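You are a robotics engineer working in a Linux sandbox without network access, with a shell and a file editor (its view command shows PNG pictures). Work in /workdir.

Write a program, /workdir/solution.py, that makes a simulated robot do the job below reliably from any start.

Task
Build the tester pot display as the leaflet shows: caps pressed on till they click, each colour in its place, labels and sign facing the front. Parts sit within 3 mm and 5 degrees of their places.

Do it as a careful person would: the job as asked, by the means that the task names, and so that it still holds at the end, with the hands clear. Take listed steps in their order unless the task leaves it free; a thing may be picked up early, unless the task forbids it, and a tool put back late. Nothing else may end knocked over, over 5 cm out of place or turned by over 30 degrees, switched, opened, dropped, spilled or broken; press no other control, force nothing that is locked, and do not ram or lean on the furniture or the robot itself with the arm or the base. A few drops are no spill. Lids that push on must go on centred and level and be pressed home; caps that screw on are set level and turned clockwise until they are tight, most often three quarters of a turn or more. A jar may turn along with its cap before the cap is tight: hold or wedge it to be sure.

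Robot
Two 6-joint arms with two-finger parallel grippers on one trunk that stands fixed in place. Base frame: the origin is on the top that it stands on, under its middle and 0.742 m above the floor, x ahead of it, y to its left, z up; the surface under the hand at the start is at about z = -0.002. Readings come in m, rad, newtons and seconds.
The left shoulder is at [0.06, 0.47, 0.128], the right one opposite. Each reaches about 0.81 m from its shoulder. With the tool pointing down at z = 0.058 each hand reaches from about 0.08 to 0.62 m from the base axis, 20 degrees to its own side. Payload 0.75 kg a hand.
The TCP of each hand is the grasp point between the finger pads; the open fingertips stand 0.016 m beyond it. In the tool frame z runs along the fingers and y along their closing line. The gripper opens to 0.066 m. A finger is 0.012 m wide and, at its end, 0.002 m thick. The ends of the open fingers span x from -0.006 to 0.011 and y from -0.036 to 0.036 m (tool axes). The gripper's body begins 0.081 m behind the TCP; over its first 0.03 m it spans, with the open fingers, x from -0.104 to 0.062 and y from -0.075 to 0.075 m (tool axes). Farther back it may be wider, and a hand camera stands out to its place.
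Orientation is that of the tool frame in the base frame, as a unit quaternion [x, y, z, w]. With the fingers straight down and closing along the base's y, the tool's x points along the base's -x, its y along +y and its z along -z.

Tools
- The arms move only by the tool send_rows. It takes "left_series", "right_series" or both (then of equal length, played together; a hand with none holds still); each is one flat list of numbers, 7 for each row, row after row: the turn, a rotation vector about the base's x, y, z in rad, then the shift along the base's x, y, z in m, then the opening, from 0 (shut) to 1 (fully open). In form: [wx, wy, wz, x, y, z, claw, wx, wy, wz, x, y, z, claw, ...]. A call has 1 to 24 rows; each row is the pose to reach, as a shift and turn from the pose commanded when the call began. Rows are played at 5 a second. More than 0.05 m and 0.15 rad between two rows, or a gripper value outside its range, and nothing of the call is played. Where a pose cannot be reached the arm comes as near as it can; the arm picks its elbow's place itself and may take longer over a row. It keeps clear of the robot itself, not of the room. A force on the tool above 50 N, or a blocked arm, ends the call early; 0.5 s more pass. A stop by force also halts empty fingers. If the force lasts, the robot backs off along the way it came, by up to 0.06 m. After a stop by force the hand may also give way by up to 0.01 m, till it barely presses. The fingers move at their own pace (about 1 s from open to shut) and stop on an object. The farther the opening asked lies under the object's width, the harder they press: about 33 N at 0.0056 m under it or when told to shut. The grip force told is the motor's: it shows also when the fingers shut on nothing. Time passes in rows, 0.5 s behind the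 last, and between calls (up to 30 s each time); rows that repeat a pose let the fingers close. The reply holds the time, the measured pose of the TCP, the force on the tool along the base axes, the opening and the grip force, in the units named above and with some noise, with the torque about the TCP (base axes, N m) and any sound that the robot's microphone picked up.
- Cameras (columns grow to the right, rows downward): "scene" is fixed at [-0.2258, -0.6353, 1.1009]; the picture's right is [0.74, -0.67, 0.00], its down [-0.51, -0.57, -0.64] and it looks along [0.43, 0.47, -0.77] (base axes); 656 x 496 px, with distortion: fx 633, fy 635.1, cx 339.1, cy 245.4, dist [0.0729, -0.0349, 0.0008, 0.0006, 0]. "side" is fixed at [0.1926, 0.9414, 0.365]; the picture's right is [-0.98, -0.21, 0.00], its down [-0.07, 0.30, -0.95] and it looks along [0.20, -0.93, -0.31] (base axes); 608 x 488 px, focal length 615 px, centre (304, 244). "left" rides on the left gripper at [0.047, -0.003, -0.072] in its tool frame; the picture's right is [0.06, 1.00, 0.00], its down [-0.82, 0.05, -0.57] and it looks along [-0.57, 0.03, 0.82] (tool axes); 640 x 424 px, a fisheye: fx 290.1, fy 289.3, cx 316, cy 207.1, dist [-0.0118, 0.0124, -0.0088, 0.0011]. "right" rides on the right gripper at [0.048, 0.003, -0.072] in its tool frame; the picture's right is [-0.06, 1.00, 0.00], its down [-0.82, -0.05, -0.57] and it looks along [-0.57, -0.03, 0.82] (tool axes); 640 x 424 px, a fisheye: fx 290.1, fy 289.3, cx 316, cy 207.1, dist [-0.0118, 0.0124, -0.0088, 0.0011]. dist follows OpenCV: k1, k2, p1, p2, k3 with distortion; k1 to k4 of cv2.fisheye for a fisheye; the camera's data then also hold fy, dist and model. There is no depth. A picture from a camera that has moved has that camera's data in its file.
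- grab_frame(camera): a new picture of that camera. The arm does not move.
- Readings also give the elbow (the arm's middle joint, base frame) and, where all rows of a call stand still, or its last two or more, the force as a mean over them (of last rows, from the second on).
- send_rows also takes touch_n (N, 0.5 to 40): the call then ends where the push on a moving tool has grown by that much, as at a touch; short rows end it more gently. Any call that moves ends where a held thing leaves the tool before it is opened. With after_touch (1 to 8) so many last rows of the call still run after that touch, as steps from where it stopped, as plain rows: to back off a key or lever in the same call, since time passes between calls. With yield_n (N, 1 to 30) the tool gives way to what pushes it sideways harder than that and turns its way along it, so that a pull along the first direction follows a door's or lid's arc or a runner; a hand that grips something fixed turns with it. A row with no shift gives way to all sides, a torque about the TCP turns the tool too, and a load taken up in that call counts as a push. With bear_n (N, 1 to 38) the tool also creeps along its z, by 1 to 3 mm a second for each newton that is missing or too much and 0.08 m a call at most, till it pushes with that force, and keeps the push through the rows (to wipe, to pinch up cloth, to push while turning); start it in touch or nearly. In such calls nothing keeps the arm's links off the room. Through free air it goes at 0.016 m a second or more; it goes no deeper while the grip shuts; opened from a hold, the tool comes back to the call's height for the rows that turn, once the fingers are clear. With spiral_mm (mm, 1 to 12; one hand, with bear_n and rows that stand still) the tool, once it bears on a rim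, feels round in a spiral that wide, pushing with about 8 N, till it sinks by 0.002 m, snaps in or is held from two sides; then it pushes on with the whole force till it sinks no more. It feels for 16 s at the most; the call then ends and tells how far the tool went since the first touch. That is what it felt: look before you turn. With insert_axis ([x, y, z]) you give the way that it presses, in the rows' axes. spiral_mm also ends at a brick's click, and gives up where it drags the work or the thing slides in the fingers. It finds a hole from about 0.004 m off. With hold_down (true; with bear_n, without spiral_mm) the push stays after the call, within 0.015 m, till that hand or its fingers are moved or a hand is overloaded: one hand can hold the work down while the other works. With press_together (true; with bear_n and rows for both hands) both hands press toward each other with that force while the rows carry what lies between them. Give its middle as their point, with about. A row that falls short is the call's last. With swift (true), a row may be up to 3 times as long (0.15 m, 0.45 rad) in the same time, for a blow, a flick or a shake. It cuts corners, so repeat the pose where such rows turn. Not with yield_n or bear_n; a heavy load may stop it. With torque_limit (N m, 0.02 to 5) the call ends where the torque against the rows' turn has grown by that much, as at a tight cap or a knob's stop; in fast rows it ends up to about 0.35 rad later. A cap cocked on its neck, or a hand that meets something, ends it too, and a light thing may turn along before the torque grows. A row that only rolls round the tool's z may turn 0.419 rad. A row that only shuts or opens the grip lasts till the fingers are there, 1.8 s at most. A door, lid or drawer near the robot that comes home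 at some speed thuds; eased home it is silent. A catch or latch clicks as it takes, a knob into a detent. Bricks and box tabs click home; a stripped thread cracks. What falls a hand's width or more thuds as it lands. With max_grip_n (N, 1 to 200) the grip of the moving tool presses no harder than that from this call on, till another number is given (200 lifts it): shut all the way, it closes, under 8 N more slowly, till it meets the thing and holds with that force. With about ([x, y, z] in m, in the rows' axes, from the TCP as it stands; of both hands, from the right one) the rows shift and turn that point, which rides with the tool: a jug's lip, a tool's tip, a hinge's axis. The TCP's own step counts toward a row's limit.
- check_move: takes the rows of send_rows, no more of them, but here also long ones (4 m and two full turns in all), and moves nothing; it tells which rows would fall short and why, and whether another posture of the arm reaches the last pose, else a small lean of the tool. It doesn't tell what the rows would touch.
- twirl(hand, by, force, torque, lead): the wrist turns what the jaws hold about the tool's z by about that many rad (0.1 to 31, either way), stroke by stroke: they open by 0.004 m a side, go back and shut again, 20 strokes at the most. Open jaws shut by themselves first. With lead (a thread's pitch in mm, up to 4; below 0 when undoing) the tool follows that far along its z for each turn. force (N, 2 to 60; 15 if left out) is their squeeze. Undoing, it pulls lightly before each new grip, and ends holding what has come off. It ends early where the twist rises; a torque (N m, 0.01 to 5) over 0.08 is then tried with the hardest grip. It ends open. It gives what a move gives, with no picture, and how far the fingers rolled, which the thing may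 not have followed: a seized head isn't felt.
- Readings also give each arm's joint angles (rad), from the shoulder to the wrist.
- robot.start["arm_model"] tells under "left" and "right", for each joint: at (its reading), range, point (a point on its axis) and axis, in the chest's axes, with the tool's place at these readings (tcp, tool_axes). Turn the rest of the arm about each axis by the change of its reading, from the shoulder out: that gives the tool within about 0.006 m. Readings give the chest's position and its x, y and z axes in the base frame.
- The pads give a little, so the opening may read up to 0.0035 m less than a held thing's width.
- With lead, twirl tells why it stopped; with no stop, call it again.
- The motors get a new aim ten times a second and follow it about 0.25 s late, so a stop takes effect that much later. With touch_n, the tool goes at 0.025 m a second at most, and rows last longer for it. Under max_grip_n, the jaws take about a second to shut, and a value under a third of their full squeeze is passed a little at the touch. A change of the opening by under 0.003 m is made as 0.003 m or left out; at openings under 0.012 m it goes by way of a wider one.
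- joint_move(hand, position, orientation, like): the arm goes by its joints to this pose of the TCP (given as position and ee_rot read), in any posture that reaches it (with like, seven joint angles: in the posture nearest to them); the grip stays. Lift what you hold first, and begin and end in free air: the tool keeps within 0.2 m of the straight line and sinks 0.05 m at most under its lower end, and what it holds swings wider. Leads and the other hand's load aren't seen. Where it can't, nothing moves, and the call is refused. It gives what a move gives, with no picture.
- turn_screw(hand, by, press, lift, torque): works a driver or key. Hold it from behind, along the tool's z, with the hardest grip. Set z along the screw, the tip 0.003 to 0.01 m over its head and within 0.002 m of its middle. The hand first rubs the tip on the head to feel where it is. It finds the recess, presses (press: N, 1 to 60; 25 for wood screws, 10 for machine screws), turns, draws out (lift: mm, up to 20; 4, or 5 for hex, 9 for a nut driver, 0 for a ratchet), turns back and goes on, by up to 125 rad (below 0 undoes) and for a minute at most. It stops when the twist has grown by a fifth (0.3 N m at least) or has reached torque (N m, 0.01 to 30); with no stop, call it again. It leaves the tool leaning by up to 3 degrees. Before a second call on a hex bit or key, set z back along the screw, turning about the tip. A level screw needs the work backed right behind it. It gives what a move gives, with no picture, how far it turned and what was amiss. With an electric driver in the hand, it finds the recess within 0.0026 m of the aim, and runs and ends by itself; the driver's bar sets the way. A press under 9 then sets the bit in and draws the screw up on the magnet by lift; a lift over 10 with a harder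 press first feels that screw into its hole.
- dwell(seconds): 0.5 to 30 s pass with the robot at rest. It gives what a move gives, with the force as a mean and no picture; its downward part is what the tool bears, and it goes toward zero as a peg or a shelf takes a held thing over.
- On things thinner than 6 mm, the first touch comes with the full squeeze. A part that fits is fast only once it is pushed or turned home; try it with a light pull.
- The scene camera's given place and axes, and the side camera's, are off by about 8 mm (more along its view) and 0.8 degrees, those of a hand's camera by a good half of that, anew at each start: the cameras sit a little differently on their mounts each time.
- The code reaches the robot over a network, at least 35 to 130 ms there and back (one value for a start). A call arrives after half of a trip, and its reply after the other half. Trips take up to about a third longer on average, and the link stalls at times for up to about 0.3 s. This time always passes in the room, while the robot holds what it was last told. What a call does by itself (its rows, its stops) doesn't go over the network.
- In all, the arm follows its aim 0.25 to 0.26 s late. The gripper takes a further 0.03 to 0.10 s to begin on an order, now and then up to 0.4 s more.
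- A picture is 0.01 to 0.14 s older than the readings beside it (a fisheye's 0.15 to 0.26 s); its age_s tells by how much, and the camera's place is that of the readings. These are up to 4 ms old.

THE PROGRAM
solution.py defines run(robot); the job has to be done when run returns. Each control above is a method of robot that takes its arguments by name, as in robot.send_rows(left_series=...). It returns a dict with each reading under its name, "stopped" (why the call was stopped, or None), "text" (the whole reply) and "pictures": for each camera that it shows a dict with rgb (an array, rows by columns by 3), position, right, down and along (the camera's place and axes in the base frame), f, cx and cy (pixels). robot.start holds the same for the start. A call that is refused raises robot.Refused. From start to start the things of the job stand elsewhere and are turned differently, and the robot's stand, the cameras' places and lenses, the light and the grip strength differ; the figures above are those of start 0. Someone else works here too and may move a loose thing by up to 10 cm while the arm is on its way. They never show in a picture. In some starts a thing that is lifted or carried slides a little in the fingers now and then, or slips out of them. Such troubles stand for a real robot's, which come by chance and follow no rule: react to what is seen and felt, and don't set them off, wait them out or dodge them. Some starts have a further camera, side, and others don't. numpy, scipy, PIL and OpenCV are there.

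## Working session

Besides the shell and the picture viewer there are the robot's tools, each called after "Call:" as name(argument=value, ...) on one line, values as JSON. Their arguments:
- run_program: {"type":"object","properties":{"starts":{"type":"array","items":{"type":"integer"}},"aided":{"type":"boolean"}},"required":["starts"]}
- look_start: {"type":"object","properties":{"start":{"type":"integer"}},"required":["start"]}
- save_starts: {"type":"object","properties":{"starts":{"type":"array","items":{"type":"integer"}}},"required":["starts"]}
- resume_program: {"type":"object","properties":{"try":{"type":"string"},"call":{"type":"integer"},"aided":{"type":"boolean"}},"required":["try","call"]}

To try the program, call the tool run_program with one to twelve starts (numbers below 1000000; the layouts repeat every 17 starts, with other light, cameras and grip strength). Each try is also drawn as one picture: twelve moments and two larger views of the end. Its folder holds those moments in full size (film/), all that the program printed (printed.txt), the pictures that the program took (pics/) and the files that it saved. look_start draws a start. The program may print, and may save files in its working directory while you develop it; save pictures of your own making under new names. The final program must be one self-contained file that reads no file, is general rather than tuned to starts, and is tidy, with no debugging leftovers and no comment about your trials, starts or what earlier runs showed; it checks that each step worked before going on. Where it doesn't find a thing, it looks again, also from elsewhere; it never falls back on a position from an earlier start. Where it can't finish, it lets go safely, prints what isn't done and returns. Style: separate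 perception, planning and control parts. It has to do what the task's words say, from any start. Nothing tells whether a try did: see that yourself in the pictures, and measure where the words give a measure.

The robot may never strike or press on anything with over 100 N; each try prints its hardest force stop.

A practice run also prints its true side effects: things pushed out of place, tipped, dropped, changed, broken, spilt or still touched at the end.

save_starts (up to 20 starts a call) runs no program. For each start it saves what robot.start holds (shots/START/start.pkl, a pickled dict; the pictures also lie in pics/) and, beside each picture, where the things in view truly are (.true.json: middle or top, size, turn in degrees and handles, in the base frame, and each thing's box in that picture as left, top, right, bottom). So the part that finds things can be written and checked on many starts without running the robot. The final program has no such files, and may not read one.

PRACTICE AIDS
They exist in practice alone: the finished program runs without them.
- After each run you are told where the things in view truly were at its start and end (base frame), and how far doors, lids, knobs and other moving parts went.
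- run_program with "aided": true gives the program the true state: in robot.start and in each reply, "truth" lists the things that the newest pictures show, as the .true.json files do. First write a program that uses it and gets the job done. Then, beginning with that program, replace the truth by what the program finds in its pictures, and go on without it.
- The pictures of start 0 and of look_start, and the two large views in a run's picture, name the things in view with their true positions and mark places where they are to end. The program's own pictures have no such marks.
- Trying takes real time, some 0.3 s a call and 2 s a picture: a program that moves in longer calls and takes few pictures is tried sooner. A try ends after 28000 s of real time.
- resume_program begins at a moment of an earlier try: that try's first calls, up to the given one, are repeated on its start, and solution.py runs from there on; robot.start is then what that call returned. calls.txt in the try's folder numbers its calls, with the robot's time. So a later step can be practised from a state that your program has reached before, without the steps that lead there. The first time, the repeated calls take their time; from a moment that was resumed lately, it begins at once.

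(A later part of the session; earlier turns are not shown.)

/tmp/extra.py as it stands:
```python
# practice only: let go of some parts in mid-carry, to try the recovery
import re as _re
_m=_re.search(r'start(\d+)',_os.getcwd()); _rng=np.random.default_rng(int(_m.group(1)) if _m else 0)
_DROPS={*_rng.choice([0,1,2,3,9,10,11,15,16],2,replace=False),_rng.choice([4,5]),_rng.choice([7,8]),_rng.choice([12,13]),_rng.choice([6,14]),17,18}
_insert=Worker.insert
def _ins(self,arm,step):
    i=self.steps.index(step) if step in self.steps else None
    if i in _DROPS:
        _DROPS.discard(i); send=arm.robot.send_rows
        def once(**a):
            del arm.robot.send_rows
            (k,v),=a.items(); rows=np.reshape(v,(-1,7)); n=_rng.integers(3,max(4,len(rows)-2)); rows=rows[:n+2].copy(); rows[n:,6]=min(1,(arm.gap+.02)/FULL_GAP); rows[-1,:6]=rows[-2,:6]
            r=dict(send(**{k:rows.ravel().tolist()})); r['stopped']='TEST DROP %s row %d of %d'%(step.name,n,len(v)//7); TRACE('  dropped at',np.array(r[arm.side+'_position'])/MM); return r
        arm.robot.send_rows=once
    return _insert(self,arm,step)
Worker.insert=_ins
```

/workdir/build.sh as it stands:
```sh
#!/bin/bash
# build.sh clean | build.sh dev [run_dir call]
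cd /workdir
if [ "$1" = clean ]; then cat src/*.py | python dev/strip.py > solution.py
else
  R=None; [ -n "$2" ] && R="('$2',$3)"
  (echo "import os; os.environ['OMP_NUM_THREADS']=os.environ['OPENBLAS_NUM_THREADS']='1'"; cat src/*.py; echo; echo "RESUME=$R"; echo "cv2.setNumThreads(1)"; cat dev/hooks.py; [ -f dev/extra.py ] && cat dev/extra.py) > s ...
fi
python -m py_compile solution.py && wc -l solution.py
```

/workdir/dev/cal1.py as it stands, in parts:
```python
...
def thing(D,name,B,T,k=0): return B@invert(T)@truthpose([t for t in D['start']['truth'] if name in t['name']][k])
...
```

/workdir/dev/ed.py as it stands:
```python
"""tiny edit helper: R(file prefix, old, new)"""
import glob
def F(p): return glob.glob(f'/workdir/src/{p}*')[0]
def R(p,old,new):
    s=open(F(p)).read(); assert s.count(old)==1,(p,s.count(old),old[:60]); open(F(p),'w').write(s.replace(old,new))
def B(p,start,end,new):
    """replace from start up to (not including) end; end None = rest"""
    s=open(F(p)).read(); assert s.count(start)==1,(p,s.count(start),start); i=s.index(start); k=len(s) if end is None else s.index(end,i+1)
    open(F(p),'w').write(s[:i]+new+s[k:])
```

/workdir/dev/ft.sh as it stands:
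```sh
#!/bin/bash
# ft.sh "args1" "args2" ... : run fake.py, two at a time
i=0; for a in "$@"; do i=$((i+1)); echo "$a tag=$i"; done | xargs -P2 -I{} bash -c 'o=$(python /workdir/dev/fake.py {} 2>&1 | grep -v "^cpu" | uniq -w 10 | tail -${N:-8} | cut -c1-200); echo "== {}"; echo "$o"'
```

```bash
cd /workdir/dev && cat > e_.py <<'EOF'
from ed import *
R('80','''        undone = [step.name for step in self.steps if step not in self.placed or not self.placed[step].checked]
        print("Not done: " + ", ".join(undone) + "." if undone else "The display is built.")
''','''        undone = [f"place the {step.name}" for step in self.steps if step not in self.placed]
        undone += [f"check the {thing.name}" for thing in self.placed.values() if not thing.checked]
        print("Not done: " + ", ".join(undone) + "." if undone else "The display is built.")
''')
EOF
python e_.py && cd .. && ./build.sh dev && time N=6 dev/ft.sh "2 skip=4 stop=8 drop:short_post:1" "5 skip=15 drop:pink:1"
```

```text
2904 solution.py
== 2 skip=4 stop=8 drop:short_post:1 tag=1
   !! ['drop', 'short post', '1']
Setback: the right arm was stopped: the held thing left the tool.
The display is built.
t 253 calls 225 seated 8/19 labels [0.0 0.0 0.0 0.0] held []
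== 5 skip=15 drop:pink:1 tag=2
   !! ['drop', 'pink', '1']
Setback: the left arm was stopped: the held thing left the tool.
   released pink at [180.1 179.3 -10.9] lean 0
The display is built.
t 368 calls 297 seated 19/19 labels [ 0.0  0.0  0.0  0.6  0.0  0.0  0.0 -0.1  0.0] held []
real	0m30.543s
user	0m56.351s
sys	0m1.347s
```

Call:
run_program(starts=[48,49,50,51,52,53,54,55,56,57,58,59], aided=false)

```text
start 48: the program ran to its end; ended at 1410 s after 1078 calls; force stops 0; side effects: none; picture: runs/040_start48/film.png
truly, at the start (base frame, m): display base middle [0.354, -0.161, 0.007], turned -161.0 degrees; short post middle [0.569, -0.519, 0.032], turned 19.0 degrees; short post middle [0.577, -0.564, 0.032], turned 139.0 degrees; long post middle [0.387, -0.525, 0.065], turned -78.0 degrees; long post middle [0.446, -0.513, 0.065], turned -78.0 degrees; long shelf middle [0.348, -0.334, -0.001], turned -172.0 degrees; short shelf middle [0.307, -0.439, -0.001], turned -6.0 degrees; sign arch middle [0.473, 0.164, 0.042], turned -84.0 degrees; header sign middle [0.648, -0.45, 0.034], turned -94.0 degrees; red tester pot middle [0.319, 0.148, 0.02], turned -55.0 degrees; orange tester pot middle [0.39, 0.231, 0.02], turned -107.0 degrees; yellow tester pot middle [0.239, 0.026, 0.02], turned -86.0 degrees; green tester pot middle [0.302, 0.224, 0.02], turned -101.0 degrees; teal tester pot middle [0.146, 0.12, 0.02], turned -73.0 degrees; blue tester pot middle [0.425, 0.03, 0.02], turned -160.0 degrees; purple tester pot middle [0.24, 0.127, 0.02], turned -39.0 degrees
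truly, at the end (base frame, m): display base middle [0.354, -0.161, 0.007], turned -161.0 degrees; short post middle [0.455, -0.13, 0.042], turned 113.0 degrees; short post middle [0.256, -0.197, 0.042], turned 159.0 degrees; long post middle [0.307, -0.247, 0.069], turned -48.0 degrees; long post middle [0.445, -0.201, 0.069], turned -72.0 degrees; long shelf middle [0.356, -0.163, 0.064], turned -161.0 degrees; short shelf middle [0.377, -0.224, 0.114], turned 19.0 degrees; sign arch middle [0.376, -0.225, 0.159], turned -161.0 degrees; header sign middle [0.376, -0.225, 0.222], turned -161.0 degrees; red tester pot middle [0.426, -0.072, 0.04], turned -160.0 degrees; orange tester pot middle [0.366, -0.092, 0.04], turned -161.0 degrees; yellow tester pot middle [0.305, -0.113, 0.04], turned -161.0 degrees; green tester pot middle [0.244, -0.133, 0.04], turned -161.0 degrees; teal tester pot middle [0.417, -0.142, 0.089], turned -161.0 degrees; blue tester pot middle [0.355, -0.163, 0.089], turned -161.0 degrees; purple tester pot middle [0.294, -0.184, 0.089], turned -161.0 degrees
Setback: the left arm was stopped: stopped in row 6 (left hand): the held thing left the tool; the commanded pose is now the measured one.
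The display is built.
cpu 84

start 49: the program ran to its end; ended at 1376 s after 1035 calls; force stops 0; side effects: none; picture: runs/040_start49/film.png
truly, at the start (base frame, m): display base middle [0.391, 0.046, 0.008], turned 91.0 degrees; short post middle [0.141, -0.285, 0.033], turned -140.0 degrees; short post middle [0.2, -0.234, 0.033], turned -160.0 degrees; long post middle [0.369, -0.335, 0.066], turned -80.0 degrees; long post middle [0.428, -0.324, 0.066], turned -80.0 degrees; long shelf middle [0.355, -0.177, 0.0], turned 6.0 degrees; short shelf middle [0.155, 0.007, 0.0], turned -61.0 degrees; sign arch middle [0.511, 0.336, 0.043], turned -92.0 degrees; header sign middle [0.585, -0.287, 0.035], turned -101.0 degrees; red tester pot middle [0.369, 0.346, 0.021], turned -85.0 degrees; orange tester pot middle [0.44, 0.43, 0.021], turned -111.0 degrees; yellow tester pot middle [0.194, 0.169, 0.021], turned -78.0 degrees; green tester pot middle [0.352, 0.434, 0.021], turned -9.0 degrees; teal tester pot middle [0.136, 0.33, 0.021], turned -53.0 degrees; blue tester pot middle [0.425, 0.244, 0.021], turned -121.0 degrees; purple tester pot middle [0.268, 0.262, 0.021], turned -98.0 degrees
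truly, at the end (base frame, m): display base middle [0.391, 0.046, 0.008], turned 91.0 degrees; short post middle [0.385, 0.151, 0.043], turned 47.0 degrees; short post middle [0.389, -0.059, 0.043], turned -117.0 degrees; long post middle [0.325, -0.029, 0.071], turned -11.0 degrees; long post middle [0.322, 0.117, 0.071], turned -46.0 degrees; long shelf middle [0.388, 0.046, 0.066], turned -89.0 degrees; short shelf middle [0.324, 0.044, 0.116], turned -89.0 degrees; sign arch middle [0.324, 0.044, 0.161], turned 91.0 degrees; header sign middle [0.324, 0.043, 0.224], turned 91.0 degrees; red tester pot middle [0.454, -0.049, 0.041], turned 92.0 degrees; orange tester pot middle [0.452, 0.015, 0.041], turned 90.0 degrees; yellow tester pot middle [0.452, 0.079, 0.041], turned 93.0 degrees; green tester pot middle [0.449, 0.143, 0.041], turned 91.0 degrees; teal tester pot middle [0.388, -0.017, 0.091], turned 91.0 degrees; blue tester pot middle [0.386, 0.047, 0.091], turned 90.0 degrees; purple tester pot middle [0.386, 0.111, 0.091], turned 88.0 degrees
The display is built.
cpu 72

start 50: the program ran to its end; ended at 1313 s after 989 calls; force stops 0; side effects: none; picture: runs/040_start50/film.png
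truly, at the start (base frame, m): display base middle [0.364, 0.039, 0.012], turned -174.0 degrees; short post middle [0.401, -0.419, 0.037], turned 166.0 degrees; short post middle [0.611, -0.248, 0.037], turned -21.0 degrees; long post middle [0.368, -0.34, 0.07], turned -89.0 degrees; long post middle [0.428, -0.339, 0.07], turned -89.0 degrees; long shelf middle [0.176, -0.143, 0.004], turned 167.0 degrees; short shelf middle [0.092, -0.263, 0.004], turned -164.0 degrees; sign arch middle [0.482, 0.338, 0.047], turned -89.0 degrees; header sign middle [0.543, -0.331, 0.039], turned -93.0 degrees; red tester pot middle [0.322, 0.329, 0.025], turned -56.0 degrees; orange tester pot middle [0.419, 0.42, 0.025], turned -131.0 degrees; yellow tester pot middle [0.316, 0.192, 0.025], turned -96.0 degrees; green tester pot middle [0.306, 0.406, 0.025], turned -104.0 degrees; teal tester pot middle [0.143, 0.334, 0.025], turned -172.0 degrees; blue tester pot middle [0.406, 0.2, 0.025], turned -115.0 degrees; purple tester pot middle [0.16, 0.259, 0.025], turned -61.0 degrees
truly, at the end (base frame, m): display base middle [0.364, 0.039, 0.012], turned -174.0 degrees; short post middle [0.26, 0.026, 0.047], turned 171.0 degrees; short post middle [0.468, 0.046, 0.047], turned 8.0 degrees; long post middle [0.298, -0.035, 0.075], turned -12.0 degrees; long post middle [0.443, -0.02, 0.075], turned -60.0 degrees; long shelf middle [0.364, 0.036, 0.07], turned 6.0 degrees; short shelf middle [0.37, -0.028, 0.12], turned 6.0 degrees; sign arch middle [0.37, -0.028, 0.165], turned 6.0 degrees; header sign middle [0.37, -0.028, 0.228], turned -174.0 degrees; red tester pot middle [0.453, 0.11, 0.045], turned -175.0 degrees; orange tester pot middle [0.39, 0.103, 0.045],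 turned -175.0 degrees; yellow tester pot middle [0.326, 0.097, 0.045], turned -175.0 degrees; green tester pot middle [0.263, 0.091, 0.045], turned -175.0 degrees; teal tester pot middle [0.428, 0.042, 0.095], turned -172.0 degrees; blue tester pot middle [0.364, 0.035, 0.095], turned -175.0 degrees; purple tester pot middle [0.3, 0.03, 0.095], turned -176.0 degrees
The display is built.
cpu 71

start 51: the program ran to its end; ended at 1367 s after 1058 calls; force stops 0; side effects: none; picture: runs/040_start51/film.png
truly, at the start (base frame, m): display base middle [0.322, 0.087, 0.011], turned -98.0 degrees; short post middle [0.143, -0.366, 0.036], turned 31.0 degrees; short post middle [0.473, -0.056, 0.036], turned 98.0 degrees; long post middle [0.355, -0.324, 0.069], turned -112.0 degrees; long post middle [0.411, -0.346, 0.069], turned -112.0 degrees; long shelf middle [0.324, -0.128, 0.003], turned 170.0 degrees; short shelf middle [0.303, -0.21, 0.003], turned -8.0 degrees; sign arch middle [0.545, 0.35, 0.046], turned -100.0 degrees; header sign middle [0.621, -0.274, 0.038], turned -107.0 degrees; red tester pot middle [0.409, 0.379, 0.024], turned 64.0 degrees; orange tester pot middle [0.49, 0.446, 0.024], turned -126.0 degrees; yellow tester pot middle [0.177, 0.186, 0.024], turned -88.0 degrees; green tester pot middle [0.407, 0.455, 0.024], turned -134.0 degrees; teal tester pot middle [0.293, 0.471, 0.024], turned -67.0 degrees; blue tester pot middle [0.518, 0.142, 0.024], turned -165.0 degrees; purple tester pot middle [0.226, 0.288, 0.024], turned -66.0 degrees
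truly, at the end (base frame, m): display base middle [0.322, 0.087, 0.011], turned -98.0 degrees; short post middle [0.311, -0.018, 0.046], turned -42.0 degrees; short post middle [0.341, 0.19, 0.046], turned 132.0 degrees; long post middle [0.399, 0.15, 0.074], turned 50.0 degrees; long post middle [0.379, 0.005, 0.074], turned 137.0 degrees; long shelf middle [0.326, 0.086, 0.069], turned 82.0 degrees; short shelf middle [0.39, 0.077, 0.119], turned -98.0 degrees; sign arch middle [0.389, 0.077, 0.164], turned -98.0 degrees; header sign middle [0.39, 0.077, 0.227], turned -98.0 degrees; red tester pot middle [0.276, 0.19, 0.044], turned -98.0 degrees; orange tester pot middle [0.266, 0.127, 0.044], turned -99.0 degrees; yellow tester pot middle [0.258, 0.063, 0.044], turned -98.0 degrees; green tester pot middle [0.249, 0.0, 0.044], turned -99.0 degrees; teal tester pot middle [0.334, 0.149, 0.094], turned -99.0 degrees; blue tester pot middle [0.326, 0.085, 0.094], turned -99.0 degrees; purple tester pot middle [0.317, 0.022, 0.094], turned -98.0 degrees
Setback: the red is not where it was.
The display is built.
cpu 77

start 52: the program ran to its end; ended at 1317 s after 999 calls; force stops 0; side effects: none; picture: runs/040_start52/film.png
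truly, at the start (base frame, m): display base middle [0.247, 0.014, 0.011], turned 95.0 degrees; short post middle [0.34, -0.42, 0.036], turned -58.0 degrees; short post middle [0.486, -0.403, 0.036], turned -17.0 degrees; long post middle [0.364, -0.358, 0.069], turned -89.0 degrees; long post middle [0.424, -0.357, 0.069], turned -89.0 degrees; long shelf middle [0.381, -0.195, 0.003], turned 0.0 degrees; short shelf middle [0.114, -0.248, 0.003], turned 171.0 degrees; sign arch middle [0.47, 0.319, 0.046], turned -89.0 degrees; header sign middle [0.557, -0.291, 0.038], turned -93.0 degrees; red tester pot middle [0.303, 0.326, 0.024], turned -68.0 degrees; orange tester pot middle [0.379, 0.399, 0.024], turned -114.0 degrees; yellow tester pot middle [0.102, 0.173, 0.024], turned 3.0 degrees; green tester pot middle [0.304, 0.392, 0.024], turned -86.0 degrees; teal tester pot middle [0.166, 0.33, 0.024], turned -81.0 degrees; blue tester pot middle [0.39, 0.178, 0.024], turned -162.0 degrees; purple tester pot middle [0.236, 0.246, 0.024], turned -111.0 degrees
truly, at the end (base frame, m): display base middle [0.247, 0.014, 0.011], turned 95.0 degrees; short post middle [0.254, -0.091, 0.046], turned -10.0 degrees; short post middle [0.234, 0.118, 0.046], turned -91.0 degrees; long post middle [0.187, -0.065, 0.074], turned -79.0 degrees; long post middle [0.174, 0.08, 0.074], turned -19.0 degrees; long shelf middle [0.244, 0.013, 0.069], turned 95.0 degrees; short shelf middle [0.181, 0.007, 0.119], turned -84.0 degrees; sign arch middle [0.181, 0.007, 0.164], turned 95.0 degrees; header sign middle [0.181, 0.008, 0.227], turned 95.0 degrees; red tester pot middle [0.316, -0.076, 0.044], turned 95.0 degrees; orange tester pot middle [0.311, -0.012, 0.044],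 turned 93.0 degrees; yellow tester pot middle [0.305, 0.052, 0.044], turned 97.0 degrees; green tester pot middle [0.299, 0.115, 0.044], turned 95.0 degrees; teal tester pot middle [0.251, -0.051, 0.094], turned 96.0 degrees; blue tester pot middle [0.244, 0.013, 0.094], turned 96.0 degrees; purple tester pot middle [0.238, 0.077, 0.094], turned 96.0 degrees
The display is built.
cpu 70

start 53: the program ran to its end; ended at 1528 s after 1151 calls; force stops 0; side effects: none; picture: runs/040_start53/film.png
truly, at the start (base frame, m): display base middle [0.372, -0.075, 0.009], turned -12.0 degrees; short post middle [0.185, -0.197, 0.035], turned -171.0 degrees; short post middle [0.494, -0.577, 0.035], turned 160.0 degrees; long post middle [0.326, -0.478, 0.067], turned -89.0 degrees; long post middle [0.386, -0.478, 0.067], turned -89.0 degrees; long shelf middle [0.376, -0.238, 0.001], turned 171.0 degrees; short shelf middle [0.272, -0.378, 0.001], turned -7.0 degrees; sign arch middle [0.5, 0.155, 0.044], turned -97.0 degrees; header sign middle [0.536, -0.446, 0.036], turned -63.0 degrees; red tester pot middle [0.351, 0.178, 0.022], turned -94.0 degrees; orange tester pot middle [0.446, 0.269, 0.022], turned -121.0 degrees; yellow tester pot middle [0.174, 0.02, 0.022], turned -85.0 degrees; green tester pot middle [0.362, 0.277, 0.022], turned -93.0 degrees; teal tester pot middle [0.192, 0.321, 0.022], turned 143.0 degrees; blue tester pot middle [0.422, 0.12, 0.022], turned -104.0 degrees; purple tester pot middle [0.267, 0.205, 0.022], turned 47.0 degrees
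truly, at the end (base frame, m): display base middle [0.372, -0.075, 0.009], turned -12.0 degrees; short post middle [0.27, -0.051, 0.045], turned 145.0 degrees; long post middle [0.314, 0.005, 0.072], turned -5.0 degrees; long post middle [0.457, -0.025, 0.072], turned 173.0 degrees; long shelf middle [0.373, -0.073, 0.067], turned 168.0 degrees; short shelf middle [0.387, -0.011, 0.117], turned 168.0 degrees; sign arch middle [0.385, -0.011, 0.162], turned -12.0 degrees; header sign middle [0.385, -0.011, 0.225], turned -12.0 degrees; red tester pot middle [0.266, -0.116, 0.042], turned -12.0 degrees; orange tester pot middle [0.329, -0.129, 0.042], turned -11.0 degrees; yellow tester pot middle [0.392, -0.142, 0.042], turned -11.0 degrees; green tester pot middle [0.454, -0.155, 0.042], turned -11.0 degrees; teal tester pot middle [0.311, -0.06, 0.092], turned -12.0 degrees; blue tester pot middle [0.373, -0.073, 0.092], turned -11.0 degrees; purple tester pot middle [0.437, -0.084, 0.092], turned -10.0 degrees; pink tester pot middle [0.355, -0.005, 0.142], turned -12.0 degrees
Setback: the right arm was stopped: stopped (right hand): the held thing left the tool; the commanded pose is now the measured one.
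The display is built.
cpu 77

start 54: the program ran to its end; ended at 1689 s after 1201 calls; force stops 0; side effects: none; picture: runs/040_start54/film.png
truly, at the start (base frame, m): display base middle [0.314, -0.048, 0.004], turned -177.0 degrees; short post middle [0.346, -0.474, 0.03], turned 70.0 degrees; short post middle [0.498, -0.223, 0.03], turned 19.0 degrees; long post middle [0.402, -0.4, 0.062], turned -91.0 degrees; long post middle [0.462, -0.402, 0.062], turned -91.0 degrees; long shelf middle [0.335, -0.23, -0.004], turned 11.0 degrees; short shelf middle [0.334, -0.318, -0.004], turned 5.0 degrees; sign arch middle [0.478, 0.279, 0.039], turned -86.0 degrees; header sign middle [0.589, -0.336, 0.031], turned -99.0 degrees; red tester pot middle [0.321, 0.255, 0.017], turned -41.0 degrees; orange tester pot middle [0.396, 0.366, 0.017], turned -113.0 degrees; yellow tester pot middle [0.153, 0.096, 0.017], turned 119.0 degrees; green tester pot middle [0.304, 0.358, 0.017], turned -15.0 degrees; teal tester pot middle [0.175, 0.347, 0.017], turned -77.0 degrees; blue tester pot middle [0.464, 0.126, 0.017], turned 49.0 degrees; purple tester pot middle [0.189, 0.269, 0.017], turned -67.0 degrees
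truly, at the end (base frame, m): display base middle [0.314, -0.048, 0.004], turned -177.0 degrees; short post middle [0.21, -0.057, 0.04], turned 72.0 degrees; short post middle [0.42, -0.047, 0.04], turned 58.0 degrees; long post middle [0.391, -0.112, 0.067], turned -88.0 degrees; long post middle [0.245, -0.119, 0.067], turned -87.0 degrees; long shelf middle [0.315, -0.052, 0.062], turned 3.0 degrees; short shelf middle [0.318, -0.116, 0.112], turned 3.0 degrees; sign arch middle [0.317, -0.116, 0.157], turned -177.0 degrees; header sign middle [0.316, -0.116, 0.22], turned -177.0 degrees; red tester pot middle [0.407, 0.017, 0.037], turned -179.0 degrees; orange tester pot middle [0.343, 0.014, 0.037], turned -177.0 degrees; yellow tester pot middle [0.28, 0.011, 0.037], turned -175.0 degrees; green tester pot middle [0.216, 0.008, 0.037], turned -179.0 degrees; teal tester pot middle [0.379, -0.049, 0.087], turned -178.0 degrees; blue tester pot middle [0.314, -0.051, 0.087], turned -178.0 degrees; purple tester pot middle [0.251, -0.055, 0.087], turned -178.0 degrees
Setback: the left arm was stopped: stopped in row 7 (left hand): the held thing left the tool; the commanded pose is now the measured one.
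The display is built.
cpu 86

start 55: the program ran to its end; ended at 1349 s after 988 calls; force stops 0; side effects: none; picture: runs/040_start55/film.png
truly, at the start (base frame, m): display base middle [0.391, -0.112, 0.009], turned -75.0 degrees; short post middle [0.568, -0.556, 0.035], turned 172.0 degrees; short post middle [0.119, -0.307, 0.035], turned 75.0 degrees; long post middle [0.506, -0.522, 0.067], turned -86.0 degrees; long post middle [0.566, -0.518, 0.067], turned -86.0 degrees; long shelf middle [0.147, -0.157, 0.001], turned -120.0 degrees; short shelf middle [0.403, -0.35, 0.001], turned 5.0 degrees; sign arch middle [0.471, 0.179, 0.044], turned -84.0 degrees; header sign middle [0.673, -0.42, 0.036], turned -101.0 degrees; red tester pot middle [0.325, 0.167, 0.022], turned -75.0 degrees; orange tester pot middle [0.391, 0.245, 0.022], turned -127.0 degrees; yellow tester pot middle [0.251, 0.076, 0.022], turned -15.0 degrees; green tester pot middle [0.316, 0.243, 0.022], turned -110.0 degrees; teal tester pot middle [0.236, 0.226, 0.022], turned -47.0 degrees; blue tester pot middle [0.409, 0.085, 0.022], turned -117.0 degrees; purple tester pot middle [0.167, 0.097, 0.022], turned -38.0 degrees
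truly, at the end (base frame, m): display base middle [0.391, -0.112, 0.009], turned -75.0 degrees; short post middle [0.421, -0.212, 0.045], turned -119.0 degrees; short post middle [0.367, -0.009, 0.045], turned -36.0 degrees; long post middle [0.436, -0.024, 0.072], turned 3.0 degrees; long post middle [0.474, -0.165, 0.072], turned -80.0 degrees; long shelf middle [0.394, -0.111, 0.067], turned -75.0 degrees; short shelf middle [0.456, -0.094, 0.117], turned -75.0 degrees; sign arch middle [0.456, -0.094, 0.162], turned -75.0 degrees; header sign middle [0.455, -0.094, 0.225], turned -75.0 degrees; red tester pot middle [0.308, -0.034, 0.042], turned -77.0 degrees; orange tester pot middle [0.324, -0.095, 0.042], turned -75.0 degrees; yellow tester pot middle [0.341, -0.157, 0.042], turned -75.0 degrees; green tester pot middle [0.357, -0.219, 0.042], turned -74.0 degrees; teal tester pot middle [0.378, -0.049, 0.092], turned -75.0 degrees; blue tester pot middle [0.394, -0.11, 0.092], turned -76.0 degrees; purple tester pot middle [0.411, -0.172, 0.092], turned -75.0 degrees
The display is built.
cpu 69

start 56: the program ran to its end; ended at 1499 s after 1121 calls; force stops 0; side effects: none; picture: runs/040_start56/film.png
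truly, at the start (base frame, m): display base middle [0.331, -0.003, 0.004], turned 3.0 degrees; short post middle [0.2, -0.255, 0.029], turned 80.0 degrees; short post middle [0.356, -0.144, 0.029], turned 47.0 degrees; long post middle [0.338, -0.432, 0.062], turned -94.0 degrees; long post middle [0.397, -0.436, 0.062], turned -94.0 degrees; long shelf middle [0.386, -0.222, -0.004], turned -2.0 degrees; short shelf middle [0.284, -0.342, -0.004], turned 4.0 degrees; sign arch middle [0.456, 0.285, 0.039], turned -86.0 degrees; header sign middle [0.602, -0.353, 0.031], turned -59.0 degrees; red tester pot middle [0.295, 0.279, 0.017], turned -60.0 degrees; orange tester pot middle [0.371, 0.371, 0.017], turned -112.0 degrees; yellow tester pot middle [0.133, 0.081, 0.017], turned 131.0 degrees; green tester pot middle [0.305, 0.359, 0.017], turned -83.0 degrees; teal tester pot middle [0.147, 0.321, 0.017], turned -21.0 degrees; blue tester pot middle [0.381, 0.184, 0.017], turned -120.0 degrees; purple tester pot middle [0.233, 0.222, 0.017], turned -78.0 degrees
truly, at the end (base frame, m): display base middle [0.331, -0.003, 0.004], turned 3.0 degrees; short post middle [0.436, 0.007, 0.039], turned -73.0 degrees; short post middle [0.226, -0.006, 0.039], turned 50.0 degrees; long post middle [0.255, 0.06, 0.067], turned 177.0 degrees; long post middle [0.4, 0.068, 0.067], turned -162.0 degrees; long shelf middle [0.332, 0.0, 0.061], turned 3.0 degrees; short shelf middle [0.327, 0.064, 0.111], turned -177.0 degrees; sign arch middle [0.327, 0.064, 0.156], turned 3.0 degrees; header sign middle [0.327, 0.065, 0.219], turned 3.0 degrees; red tester pot middle [0.239, -0.068, 0.037], turned 3.0 degrees; orange tester pot middle [0.302, -0.064, 0.037], turned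 3.0 degrees; yellow tester pot middle [0.366, -0.062, 0.037], turned 3.0 degrees; green tester pot middle [0.431, -0.059, 0.037], turned 2.0 degrees; teal tester pot middle [0.268, -0.004, 0.086], turned 3.0 degrees; blue tester pot middle [0.332, 0.0, 0.086], turned 3.0 degrees; purple tester pot middle [0.395, 0.005, 0.086], turned 4.0 degrees
The display is built.
cpu 74

start 57: the program ran to its end; ended at 1277 s after 996 calls; force stops 0; side effects: none; picture: runs/040_start57/film.png
truly, at the start (base frame, m): display base middle [0.382, 0.034, 0.008], turned -99.0 degrees; short post middle [0.431, -0.269, 0.034], turned 87.0 degrees; short post middle [0.184, -0.196, 0.034], turned 30.0 degrees; long post middle [0.408, -0.346, 0.066], turned -84.0 degrees; long post middle [0.468, -0.34, 0.066], turned -84.0 degrees; long shelf middle [0.203, 0.046, 0.0], turned -99.0 degrees; short shelf middle [0.315, -0.219, 0.0], turned -24.0 degrees; sign arch middle [0.505, 0.361, 0.043], turned -92.0 degrees; header sign middle [0.576, -0.291, 0.035], turned -78.0 degrees; red tester pot middle [0.354, 0.356, 0.021], turned -73.0 degrees; orange tester pot middle [0.43, 0.455, 0.021], turned -123.0 degrees; yellow tester pot middle [0.265, 0.237, 0.021], turned -119.0 degrees; green tester pot middle [0.356, 0.451, 0.021], turned -116.0 degrees; teal tester pot middle [0.193, 0.361, 0.021], turned 157.0 degrees; blue tester pot middle [0.428, 0.266, 0.021], turned -15.0 degrees; purple tester pot middle [0.18, 0.269, 0.021], turned -86.0 degrees
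truly, at the end (base frame, m): display base middle [0.382, 0.034, 0.008], turned -99.0 degrees; short post middle [0.369, -0.071, 0.043], turned 96.0 degrees; short post middle [0.402, 0.136, 0.043], turned 100.0 degrees; long post middle [0.437, -0.049, 0.071], turned -45.0 degrees; long post middle [0.46, 0.095, 0.071], turned 75.0 degrees; long shelf middle [0.386, 0.032, 0.066], turned -99.0 degrees; short shelf middle [0.449, 0.023, 0.116], turned -99.0 degrees; sign arch middle [0.449, 0.022, 0.161], turned 81.0 degrees; header sign middle [0.449, 0.022, 0.224], turned -100.0 degrees; red tester pot middle [0.338, 0.138, 0.041], turned -99.0 degrees; orange tester pot middle [0.327, 0.075, 0.041], turned -99.0 degrees; yellow tester pot middle [0.317, 0.012, 0.041], turned -98.0 degrees; green tester pot middle [0.307, -0.052, 0.041], turned -99.0 degrees; teal tester pot middle [0.396, 0.096, 0.091], turned -99.0 degrees; blue tester pot middle [0.386, 0.032, 0.091], turned -99.0 degrees; purple tester pot middle [0.376, -0.031, 0.091], turned -99.0 degrees
The display is built.
cpu 69

start 58: the program ran to its end; ended at 1419 s after 1033 calls; force stops 0; side effects: none; picture: runs/040_start58/film.png
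truly, at the start (base frame, m): display base middle [0.22, 0.061, 0.003], turned -158.0 degrees; short post middle [0.091, -0.157, 0.029], turned 21.0 degrees; short post middle [0.087, -0.277, 0.029], turned 142.0 degrees; long post middle [0.371, -0.325, 0.061], turned -80.0 degrees; long post middle [0.43, -0.315, 0.061], turned -80.0 degrees; long shelf middle [0.344, -0.13, -0.005], turned 6.0 degrees; short shelf middle [0.285, -0.232, -0.005], turned 5.0 degrees; sign arch middle [0.445, 0.364, 0.038], turned -87.0 degrees; header sign middle [0.611, -0.252, 0.03], turned -107.0 degrees; red tester pot middle [0.302, 0.352, 0.016], turned -46.0 degrees; orange tester pot middle [0.375, 0.456, 0.016], turned -109.0 degrees; yellow tester pot middle [0.231, 0.271, 0.016], turned -71.0 degrees; green tester pot middle [0.307, 0.431, 0.016], turned -103.0 degrees; teal tester pot middle [0.207, 0.425, 0.016], turned 32.0 degrees; blue tester pot middle [0.375, 0.282, 0.016], turned 45.0 degrees; purple tester pot middle [0.172, 0.339, 0.016], turned -61.0 degrees
truly, at the end (base frame, m): display base middle [0.22, 0.061, 0.003], turned -158.0 degrees; short post middle [0.318, 0.098, 0.039], turned 44.0 degrees; short post middle [0.124, 0.018, 0.039], turned 80.0 degrees; long post middle [0.313, 0.027, 0.066], turned -43.0 degrees; long post middle [0.178, -0.028, 0.066], turned -80.0 degrees; long shelf middle [0.221, 0.058, 0.061], turned -157.0 degrees; short shelf middle [0.246, 0.0, 0.111], turned 22.0 degrees; sign arch middle [0.245, -0.001, 0.156], turned -158.0 degrees; header sign middle [0.246, -0.001, 0.219], turned -158.0 degrees; red tester pot middle [0.285, 0.153, 0.036], turned -158.0 degrees; orange tester pot middle [0.226, 0.13, 0.036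], turned -158.0 degrees; yellow tester pot middle [0.167, 0.104, 0.036], turned -158.0 degrees; green tester pot middle [0.107, 0.08, 0.036], turned -158.0 degrees; teal tester pot middle [0.279, 0.084, 0.086], turned -157.0 degrees; blue tester pot middle [0.221, 0.058, 0.086], turned -157.0 degrees; purple tester pot middle [0.161, 0.033, 0.086], turned -158.0 degrees
Setback: the sign does not sit right.
The display is built.
cpu 72

start 59: the program ran to its end; ended at 1383 s after 1033 calls; force stops 0; side effects: none; picture: runs/040_start59/film.png
truly, at the start (base frame, m): display base middle [0.327, 0.04, 0.013], turned 3.0 degrees; short post middle [0.149, -0.264, 0.039], turned -29.0 degrees; short post middle [0.466, -0.501, 0.039], turned -89.0 degrees; long post middle [0.359, -0.38, 0.071], turned -91.0 degrees; long post middle [0.419, -0.381, 0.071], turned -91.0 degrees; long shelf middle [0.278, -0.153, 0.005], turned 6.0 degrees; short shelf middle [0.273, -0.27, 0.005], turned -14.0 degrees; sign arch middle [0.524, 0.285, 0.048], turned -96.0 degrees; header sign middle [0.523, -0.388, 0.04], turned -96.0 degrees; red tester pot middle [0.349, 0.309, 0.026], turned 92.0 degrees; orange tester pot middle [0.463, 0.37, 0.026], turned -22.0 degrees; yellow tester pot middle [0.14, 0.172, 0.026], turned -58.0 degrees; green tester pot middle [0.381, 0.396, 0.026], turned -100.0 degrees; teal tester pot middle [0.196, 0.293, 0.026], turned -62.0 degrees; blue tester pot middle [0.454, 0.184, 0.026], turned -123.0 degrees; purple tester pot middle [0.278, 0.293, 0.026], turned -97.0 degrees
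truly, at the end (base frame, m): display base middle [0.327, 0.04, 0.013], turned 3.0 degrees; short post middle [0.222, 0.039, 0.048], turned -50.0 degrees; short post middle [0.432, 0.048, 0.048], turned 130.0 degrees; long post middle [0.251, 0.104, 0.076], turned -28.0 degrees; long post middle [0.396, 0.111, 0.076], turned -123.0 degrees; long shelf middle [0.327, 0.044, 0.071], turned -178.0 degrees; short shelf middle [0.324, 0.107, 0.121], turned -178.0 degrees; sign arch middle [0.324, 0.108, 0.166], turned -177.0 degrees; header sign middle [0.323, 0.107, 0.229], turned 3.0 degrees; red tester pot middle [0.234, -0.025, 0.046], turned 2.0 degrees; orange tester pot middle [0.298, -0.022, 0.046], turned 2.0 degrees; yellow tester pot middle [0.361, -0.019, 0.046], turned 3.0 degrees; green tester pot middle [0.425, -0.016, 0.046], turned 2.0 degrees; teal tester pot middle [0.263, 0.042, 0.096], turned 2.0 degrees; blue tester pot middle [0.327, 0.044, 0.096], turned 3.0 degrees; purple tester pot middle [0.39, 0.047, 0.096], turned 2.0 degrees
The display is built.
cpu 72
```

```bash
cd /workdir; cat dev/tr.sh; cat dev/stats.py | cut -c1-240; cd dev; python stats.py 040 | cut -c1-220; for s in 48 51 53 54 58; do echo == $s; grep -B7 -A8 SETBACK ../runs/040_start$s/trace.txt | grep -v "snapshot" | cut -c1-170; done
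```

```text
#!/bin/bash
# tr.sh RUN [from] [to]: the trace without the routine lines
grep -v "    >\|snapshot\|lower\|display\|  held\|support\|misfit\|label\|bear\|  gap" /workdir/runs/$1/trace.txt | awk -v a=${2:-0} -v b=${3:-99999} '$1>=a&&$1<=b' | cut -c1-${W:-150}
import sys,re,glob,numpy as np,collections
np.set_printoptions(linewidth=200,suppress=True,precision=2)
S=collections.defaultdict(list)
P='red orange yellow green teal blue purple pink grey'.split()
for f in sorted(sum((glob.glob(f'/workdir/runs/{a}*/trace.txt') for a in sys.argv[1:]),[])):
    k=None
    for l in open(f):
        w=l.split()
        if len(w)<3: continue
        if w[2]=='STEP': k=re.search(r'STEP (.*?) (left|right)',l)[1]; k='pot' if k in P else k; S[k,'n'].append([1])
        elif w[2] in('track','held','display','support','misfit','height','CONFIRM','gap'):
            S[k,w[2]].append([float(x) for x in re.findall(r'-?\d+\.?\d*|inf',' '.join(w[3:]))])
for k in dict.fromkeys(k for k,_ in S):
    g=lambda t,n=None:np.array([r[:n] for r in S[k,t]]) if S[k,t] else np.full((1,14),np.nan)
    rms=lambda a:np.sqrt((a**2).mean(0))
    print(f"{k} n={len(S[k,'n'])} lowers={len(S[k,'height'])} track min score/sup {g('track').min(0)[:2]} gap {g('gap')[:,0].min()}-{g('gap')[:,0].max()} held min {g('held')[:,0].min()} disp min {g('display')[:,0].min()} h {g('height').max(
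    print('    held rms',rms(g('held')[:,3:9]),'sup rms',rms(g('support')[:,2:5]),'\n    misfit min',g('misfit')[:,0].min(),'mean',g('misfit')[:,2:].mean(0),'max',np.abs(g('misfit')[:,2:]).max(0))
pot n=116 lowers=113 track min score/sup [0.04 0.24] gap 39.9-40.8 held min 0.6 disp min 0.73 h -0.7..0.3
    held rms [0.3  0.08 0.43 0.17 0.65 0.08] sup rms [0.17 0.18 0.13] 
    misfit min 0.7 mean [ 0.06 -0.08 -0.11 -0.12  0.04  0.    0.93] max [1.5 1.7 1.  1.5 1.6 0.  2.3]
short post n=24 lowers=24 track min score/sup [0.11 0.6 ] gap 18.1-18.9 held min 0.54 disp min 0.61 h -0.3..0.25
    held rms [0.14 0.06 0.24 0.26 0.35 0.08] sup rms [nan nan nan] 
    misfit min 0.7 mean [-0.   -0.2   0.41 -0.09 -0.02  0.    0.67] max [0.7 1.  1.  0.5 0.7 0.  1.2]
long shelf n=12 lowers=12 track min score/sup [0.48 0.9 ] gap 53.3-53.7 held min 0.75 disp min 0.83 h -0.3..0.2
    held rms [0.11 0.06 0.08 0.07 0.08 0.04] sup rms [nan nan nan] 
    misfit min 0.92 mean [-0.02 -0.04 -0.03 -0.12 -0.01  0.01  0.35] max [0.1 0.2 0.1 0.4 0.2 0.1 0.7]
cap n=24 lowers=24 track min score/sup [0.52 0.65] gap 17.2-18.2 held min 0.54 disp min 0.71 h 0.2..1.35
    held rms [0.13 0.05 0.16 0.08 0.17 0.05] sup rms [0.19 0.13 0.16] 
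    misfit min 0.3 mean [ 0.11  0.03  0.35  0.05 -0.07  0.    0.69] max [1.  1.8 1.  0.8 2.3 0.  2.6]
long post n=24 lowers=24 track min score/sup [0.1 0.6] gap 18.5-18.8 held min 0.7 disp min 0.66 h -1.0..0.45
    held rms [0.16 0.04 0.36 0.22 0.45 0.13] sup rms [nan nan nan] 
    misfit min 0.66 mean [ 0.13  0.11  0.42  0.06 -0.03  0.    0.71] max [0.6 0.9 1.2 0.3 0.3 0.  1.6]
short shelf n=13 lowers=13 track min score/sup [0.56 0.89] gap 53.2-53.7 held min 0.74 disp min 0.7 h -0.4..0.1
    held rms [0.08 0.05 0.68 0.09 0.17 0.08] sup rms [nan nan nan] 
    misfit min 0.89 mean [ 0.07  0.02 -0.04 -0.01 -0.11 -0.06  0.41] max [0.2 0.2 0.2 0.4 0.3 0.2 0.8]
arch n=13 lowers=15 track min score/sup [0.28 0.64] gap 18.1-18.9 held min 0.59 disp min 0.69 h -0.9..1.1
    held rms [1.05 0.1  0.98 0.25 0.88 0.15] sup rms [0.25 0.12 0.08] 
    misfit min 0.65 mean [-0.25 -0.04  0.14  0.15  0.18 -0.02  1.64] max [1.9 1.7 1.8 1.8 1.7 0.3 3.5]
sign n=13 lowers=14 track min score/sup [0.27 0.76] gap 2.8-3.1 held min 0.56 disp min 0.57 h -0.5..1.5
    held rms [0.11 0.   0.07 0.   0.17] sup rms [0.3  0.31 0.19] 
    misfit min 0.27 mean [ 0.04 -0.04 -0.03  0.17  0.02 -0.03  1.09] max [1.9 2.2 1.  6.9 1.  0.7 6.9]
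== 48
873 1112s   label grey (grey 55.07 12.52) -3 -1.1 sd 0.52
873 1112s STEP arch left 5.5 stage air tilt 30
879 1123s   track arch score 0.59 (0.70 0.53 0.48) moved [-0.6 -0.1 0.4 0.0 -0.0 -0.2]
883 1126s   track arch score 0.47 (0.64 0.51 0.35) moved [-0.6 -0.0 0.0 0.0 0.1 -0.0]
885 1129s   gap 18.1 hold off [-0.4 0.5 0.2 -0.2 -0.1 -0.1]
886 1131s     > send_rows stopped in row 6 (left hand): the held thing left the tool; the commanded pose is now the measured one
886 1131s SETBACK the left arm was stopped: stopped in row 6 (left hand): the held thing left the tool; the commanded pose is now the measured one
902 1156s   traces arch 0.64 [494.2 182.0 14.5] 98 0.43 [492.8 199.8 8.8] 94 0.37 [495.2 163.8 12.0] 96
914 1179s   traces arch 0.61 [494.9 182.1 15.3] 99 0.58 [493.3 181.9 14.4] 97 0.42 [495.1 162.7 10.5] 94
914 1179s STEP arch left 9.6 stage air tilt 90
919 1192s   track arch score 0.69 (0.88 0.55 0.70) moved [-0.4 -0.0 0.8 -0.1 0.1 0.1]
923 1196s   track arch score 0.60 (0.83 0.56 0.41) moved [-0.0 -0.2 -0.0 -0.2 0.0 0.0]
925 1199s   gap 18.1 hold off [0.3 0.1 -0.1 0.3 0.1 0.0]
932 1210s   held 0.78 0.54 89 [-1.1 -0.0 0.4 0.0 2.6 -0.3] [-12.8 -0.0 -0.5 0.3 0.6 -0.1] 
== 51
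201 307s stock [] []
201 307s STEP red left 0.0   tilt 0
206 345s   track red score 0.04 (0.24 0.02 0.13) moved [0.9 -7.0 -0.0 -0.0 0.1 0.0]
206 345s SETBACK the red is not where it was
221 368s   traces red 0.75 [362.0 346.2 -2.3] 1 0.75 [362.0 346.3 -2.3] 0 0.65 [361.6 346.4 51.0] 179
233 386s   traces red 0.78 [362.1 346.8 -2.2] 0 0.78 [362.1 346.8 -2.2] 0 0.78 [362.1 346.8 -2.2] 0
233 386s   ends red 13.3 0.0
241 396s   ends red 0.5 0.0
241 396s STEP red left 0.0   tilt 0
245 402s   track red score 0.73 (0.83 0.65 0.69) moved [-0.4 -0.2 -0.2 -0.2 0.3 0.0]
249 406s   track red score 0.62 (0.80 0.58 0.43) moved [-0.0 -0.1 0.3 0.1 -0.1 0.0]
== 53
270 425s   misfit orange 0.92 50 [-0.2 -0.4 -0.2 -0.0 0.7 0.0] 0.7
270 425s STEP yellow right 0.0   tilt 0
277 440s   track yellow score 0.81 (0.90 0.73 0.56) moved [-0.3 0.2 0.0 0.2 0.0 -0.0]
281 444s   track yellow score 0.52 (0.81 0.66 0.25) moved [0.2 -0.0 0.1 -0.0 0.1 0.0]
283 447s   gap 40.0 hold off [-0.5 -0.1 -0.1 0.1 -0.2 0.1]
287 455s     > joint_move stopped (right hand): the held thing left the tool; the commanded pose is now the measured one
287 455s SETBACK the right arm was stopped: stopped (right hand): the held thing left the tool; the commanded pose is now the measured one
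304 479s   traces yellow 0.72 [386.0 -142.4 16.0] 0 0.29 [302.2 -270.9 22.9] 93 0.27 [377.6 27.2 40.0] 93
318 501s   traces yellow 0.75 [385.7 -142.5 15.9] 0 0.75 [385.7 -142.5 15.9] 0 0.10 [397.2 -123.2 41.8] 88
318 501s   ends yellow 23.0 0.0
326 512s   ends yellow 23.3 0.0
326 512s STEP yellow right 0.0   tilt 0
330 517s   track yellow score 0.63 (0.89 0.75 0.31) moved [-0.5 -0.5 0.2 -0.0 0.2 0.0]
334 521s   track yellow score 0.62 (0.88 0.75 0.31) moved [-0.6 0.1 -0.1 -0.0 0.4 0.0]
== 54
265 430s   misfit orange 0.91 48 [-1.0 0.2 0.1 -0.1 0.9 0.0] 1.1
265 430s STEP yellow left 0.0   tilt 0
269 437s   track yellow score 0.81 (0.91 0.72 0.72) moved [0.5 0.1 -0.1 -0.1 -0.1 -0.0]
273 441s   track yellow score 0.77 (0.84 0.71 0.72) moved [0.1 0.0 0.2 -0.1 -0.0 -0.0]
275 444s   gap 40.5 hold off [-0.3 -0.0 0.5 -0.0 -0.2 -0.1]
278 449s     > send_rows stopped in row 7 (left hand): the held thing left the tool; the commanded pose is now the measured one
278 449s SETBACK the left arm was stopped: stopped in row 7 (left hand): the held thing left the tool; the commanded pose is now the measured one
296 477s   traces yellow 0.72 [175.2 95.5 -9.8] 0 0.72 [175.2 95.5 -9.8] 0 0.64 [175.1 95.4 43.7] 179
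310 500s   traces yellow 0.12 [216.7 135.8 14.5] 1 0.00 [177.2 97.7 -9.7] 1
322 518s   traces yellow 0.12 [201.8 145.1 15.3] 3 0.00 [173.4 89.8 39.6] 87
334 536s   traces yellow 0.01 [254.4 293.2 15.7] 9
349 561s   traces yellow 0.37 [175.2 95.5 -9.8] 0 0.37 [175.2 95.5 -9.8] 0 0.31 [175.2 95.4 43.7] 179
363 586s   traces yellow 0.16 [215.2 135.6 14.9] 2 0.11 [216.0 134.9 40.4] 177 0.02 [176.6 96.7 -10.8] 1
375 603s   traces yellow 0.40 [223.7 179.9 -9.7] 0 0.40 [223.7 179.9 -9.7] 0 0.35 [223.5 179.8 43.7] 179
== 58
932 1277s   front 0.53 0.53 0.15 0.15 0.21 0.21 75 [-0.4 0.0 -0.6 0.0 0.2 -0.0]
932 1277s   held 0.78 43 [-0.0 0.1 0.0 -0.0 -0.0 0.3]
932 1277s   height [-0.1 1.4]
938 1284s   display 0.70 462 [0.2 -0.4 -0.8 -0.3 0.0 -0.0] [0.5 0.4 0.4]
938 1284s   misfit sign 0.48 58 [0.2 -0.8 0.2 2.3 0.1 -0.2] 3.9
949 1304s   display 0.57 1044 [0.1 1.1 -0.6 0.1 0.0 -0.2] [0.3 0.3 0.3]
949 1304s   misfit sign 0.85 372 [0.2 1.5 0.4 6.9 -0.0 0.1] 6.9
949 1304s SETBACK the sign does not sit right
951 1306s STEP sign right 0.6   tilt 30
958 1322s   track sign score 0.40 (0.92 0.66 0.10) moved [0.8 -0.0 -0.1 0.1 -0.5 -0.0]
962 1326s   track sign score 0.38 (0.91 0.65 0.08) moved [0.1 -0.2 0.2 -0.2 -0.4 0.0]
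965 1330s   gap 2.9 hold off [-0.5 -1.2 -0.0 0.0 0.7 -0.0]
975 1343s   display 0.82 205 [-0.0 -0.2 -0.2 -0.3 -0.0 0.1] [0.5 0.4 0.5]
975 1343s   support 0.88 37 [0.3 0.1 -0.0 -0.0 0.0 -0.2]
975 1343s   display 0.87 496 [0.0 0.8 -0.3 0.2 0.1 0.0] [0.5 0.5 0.3]
```

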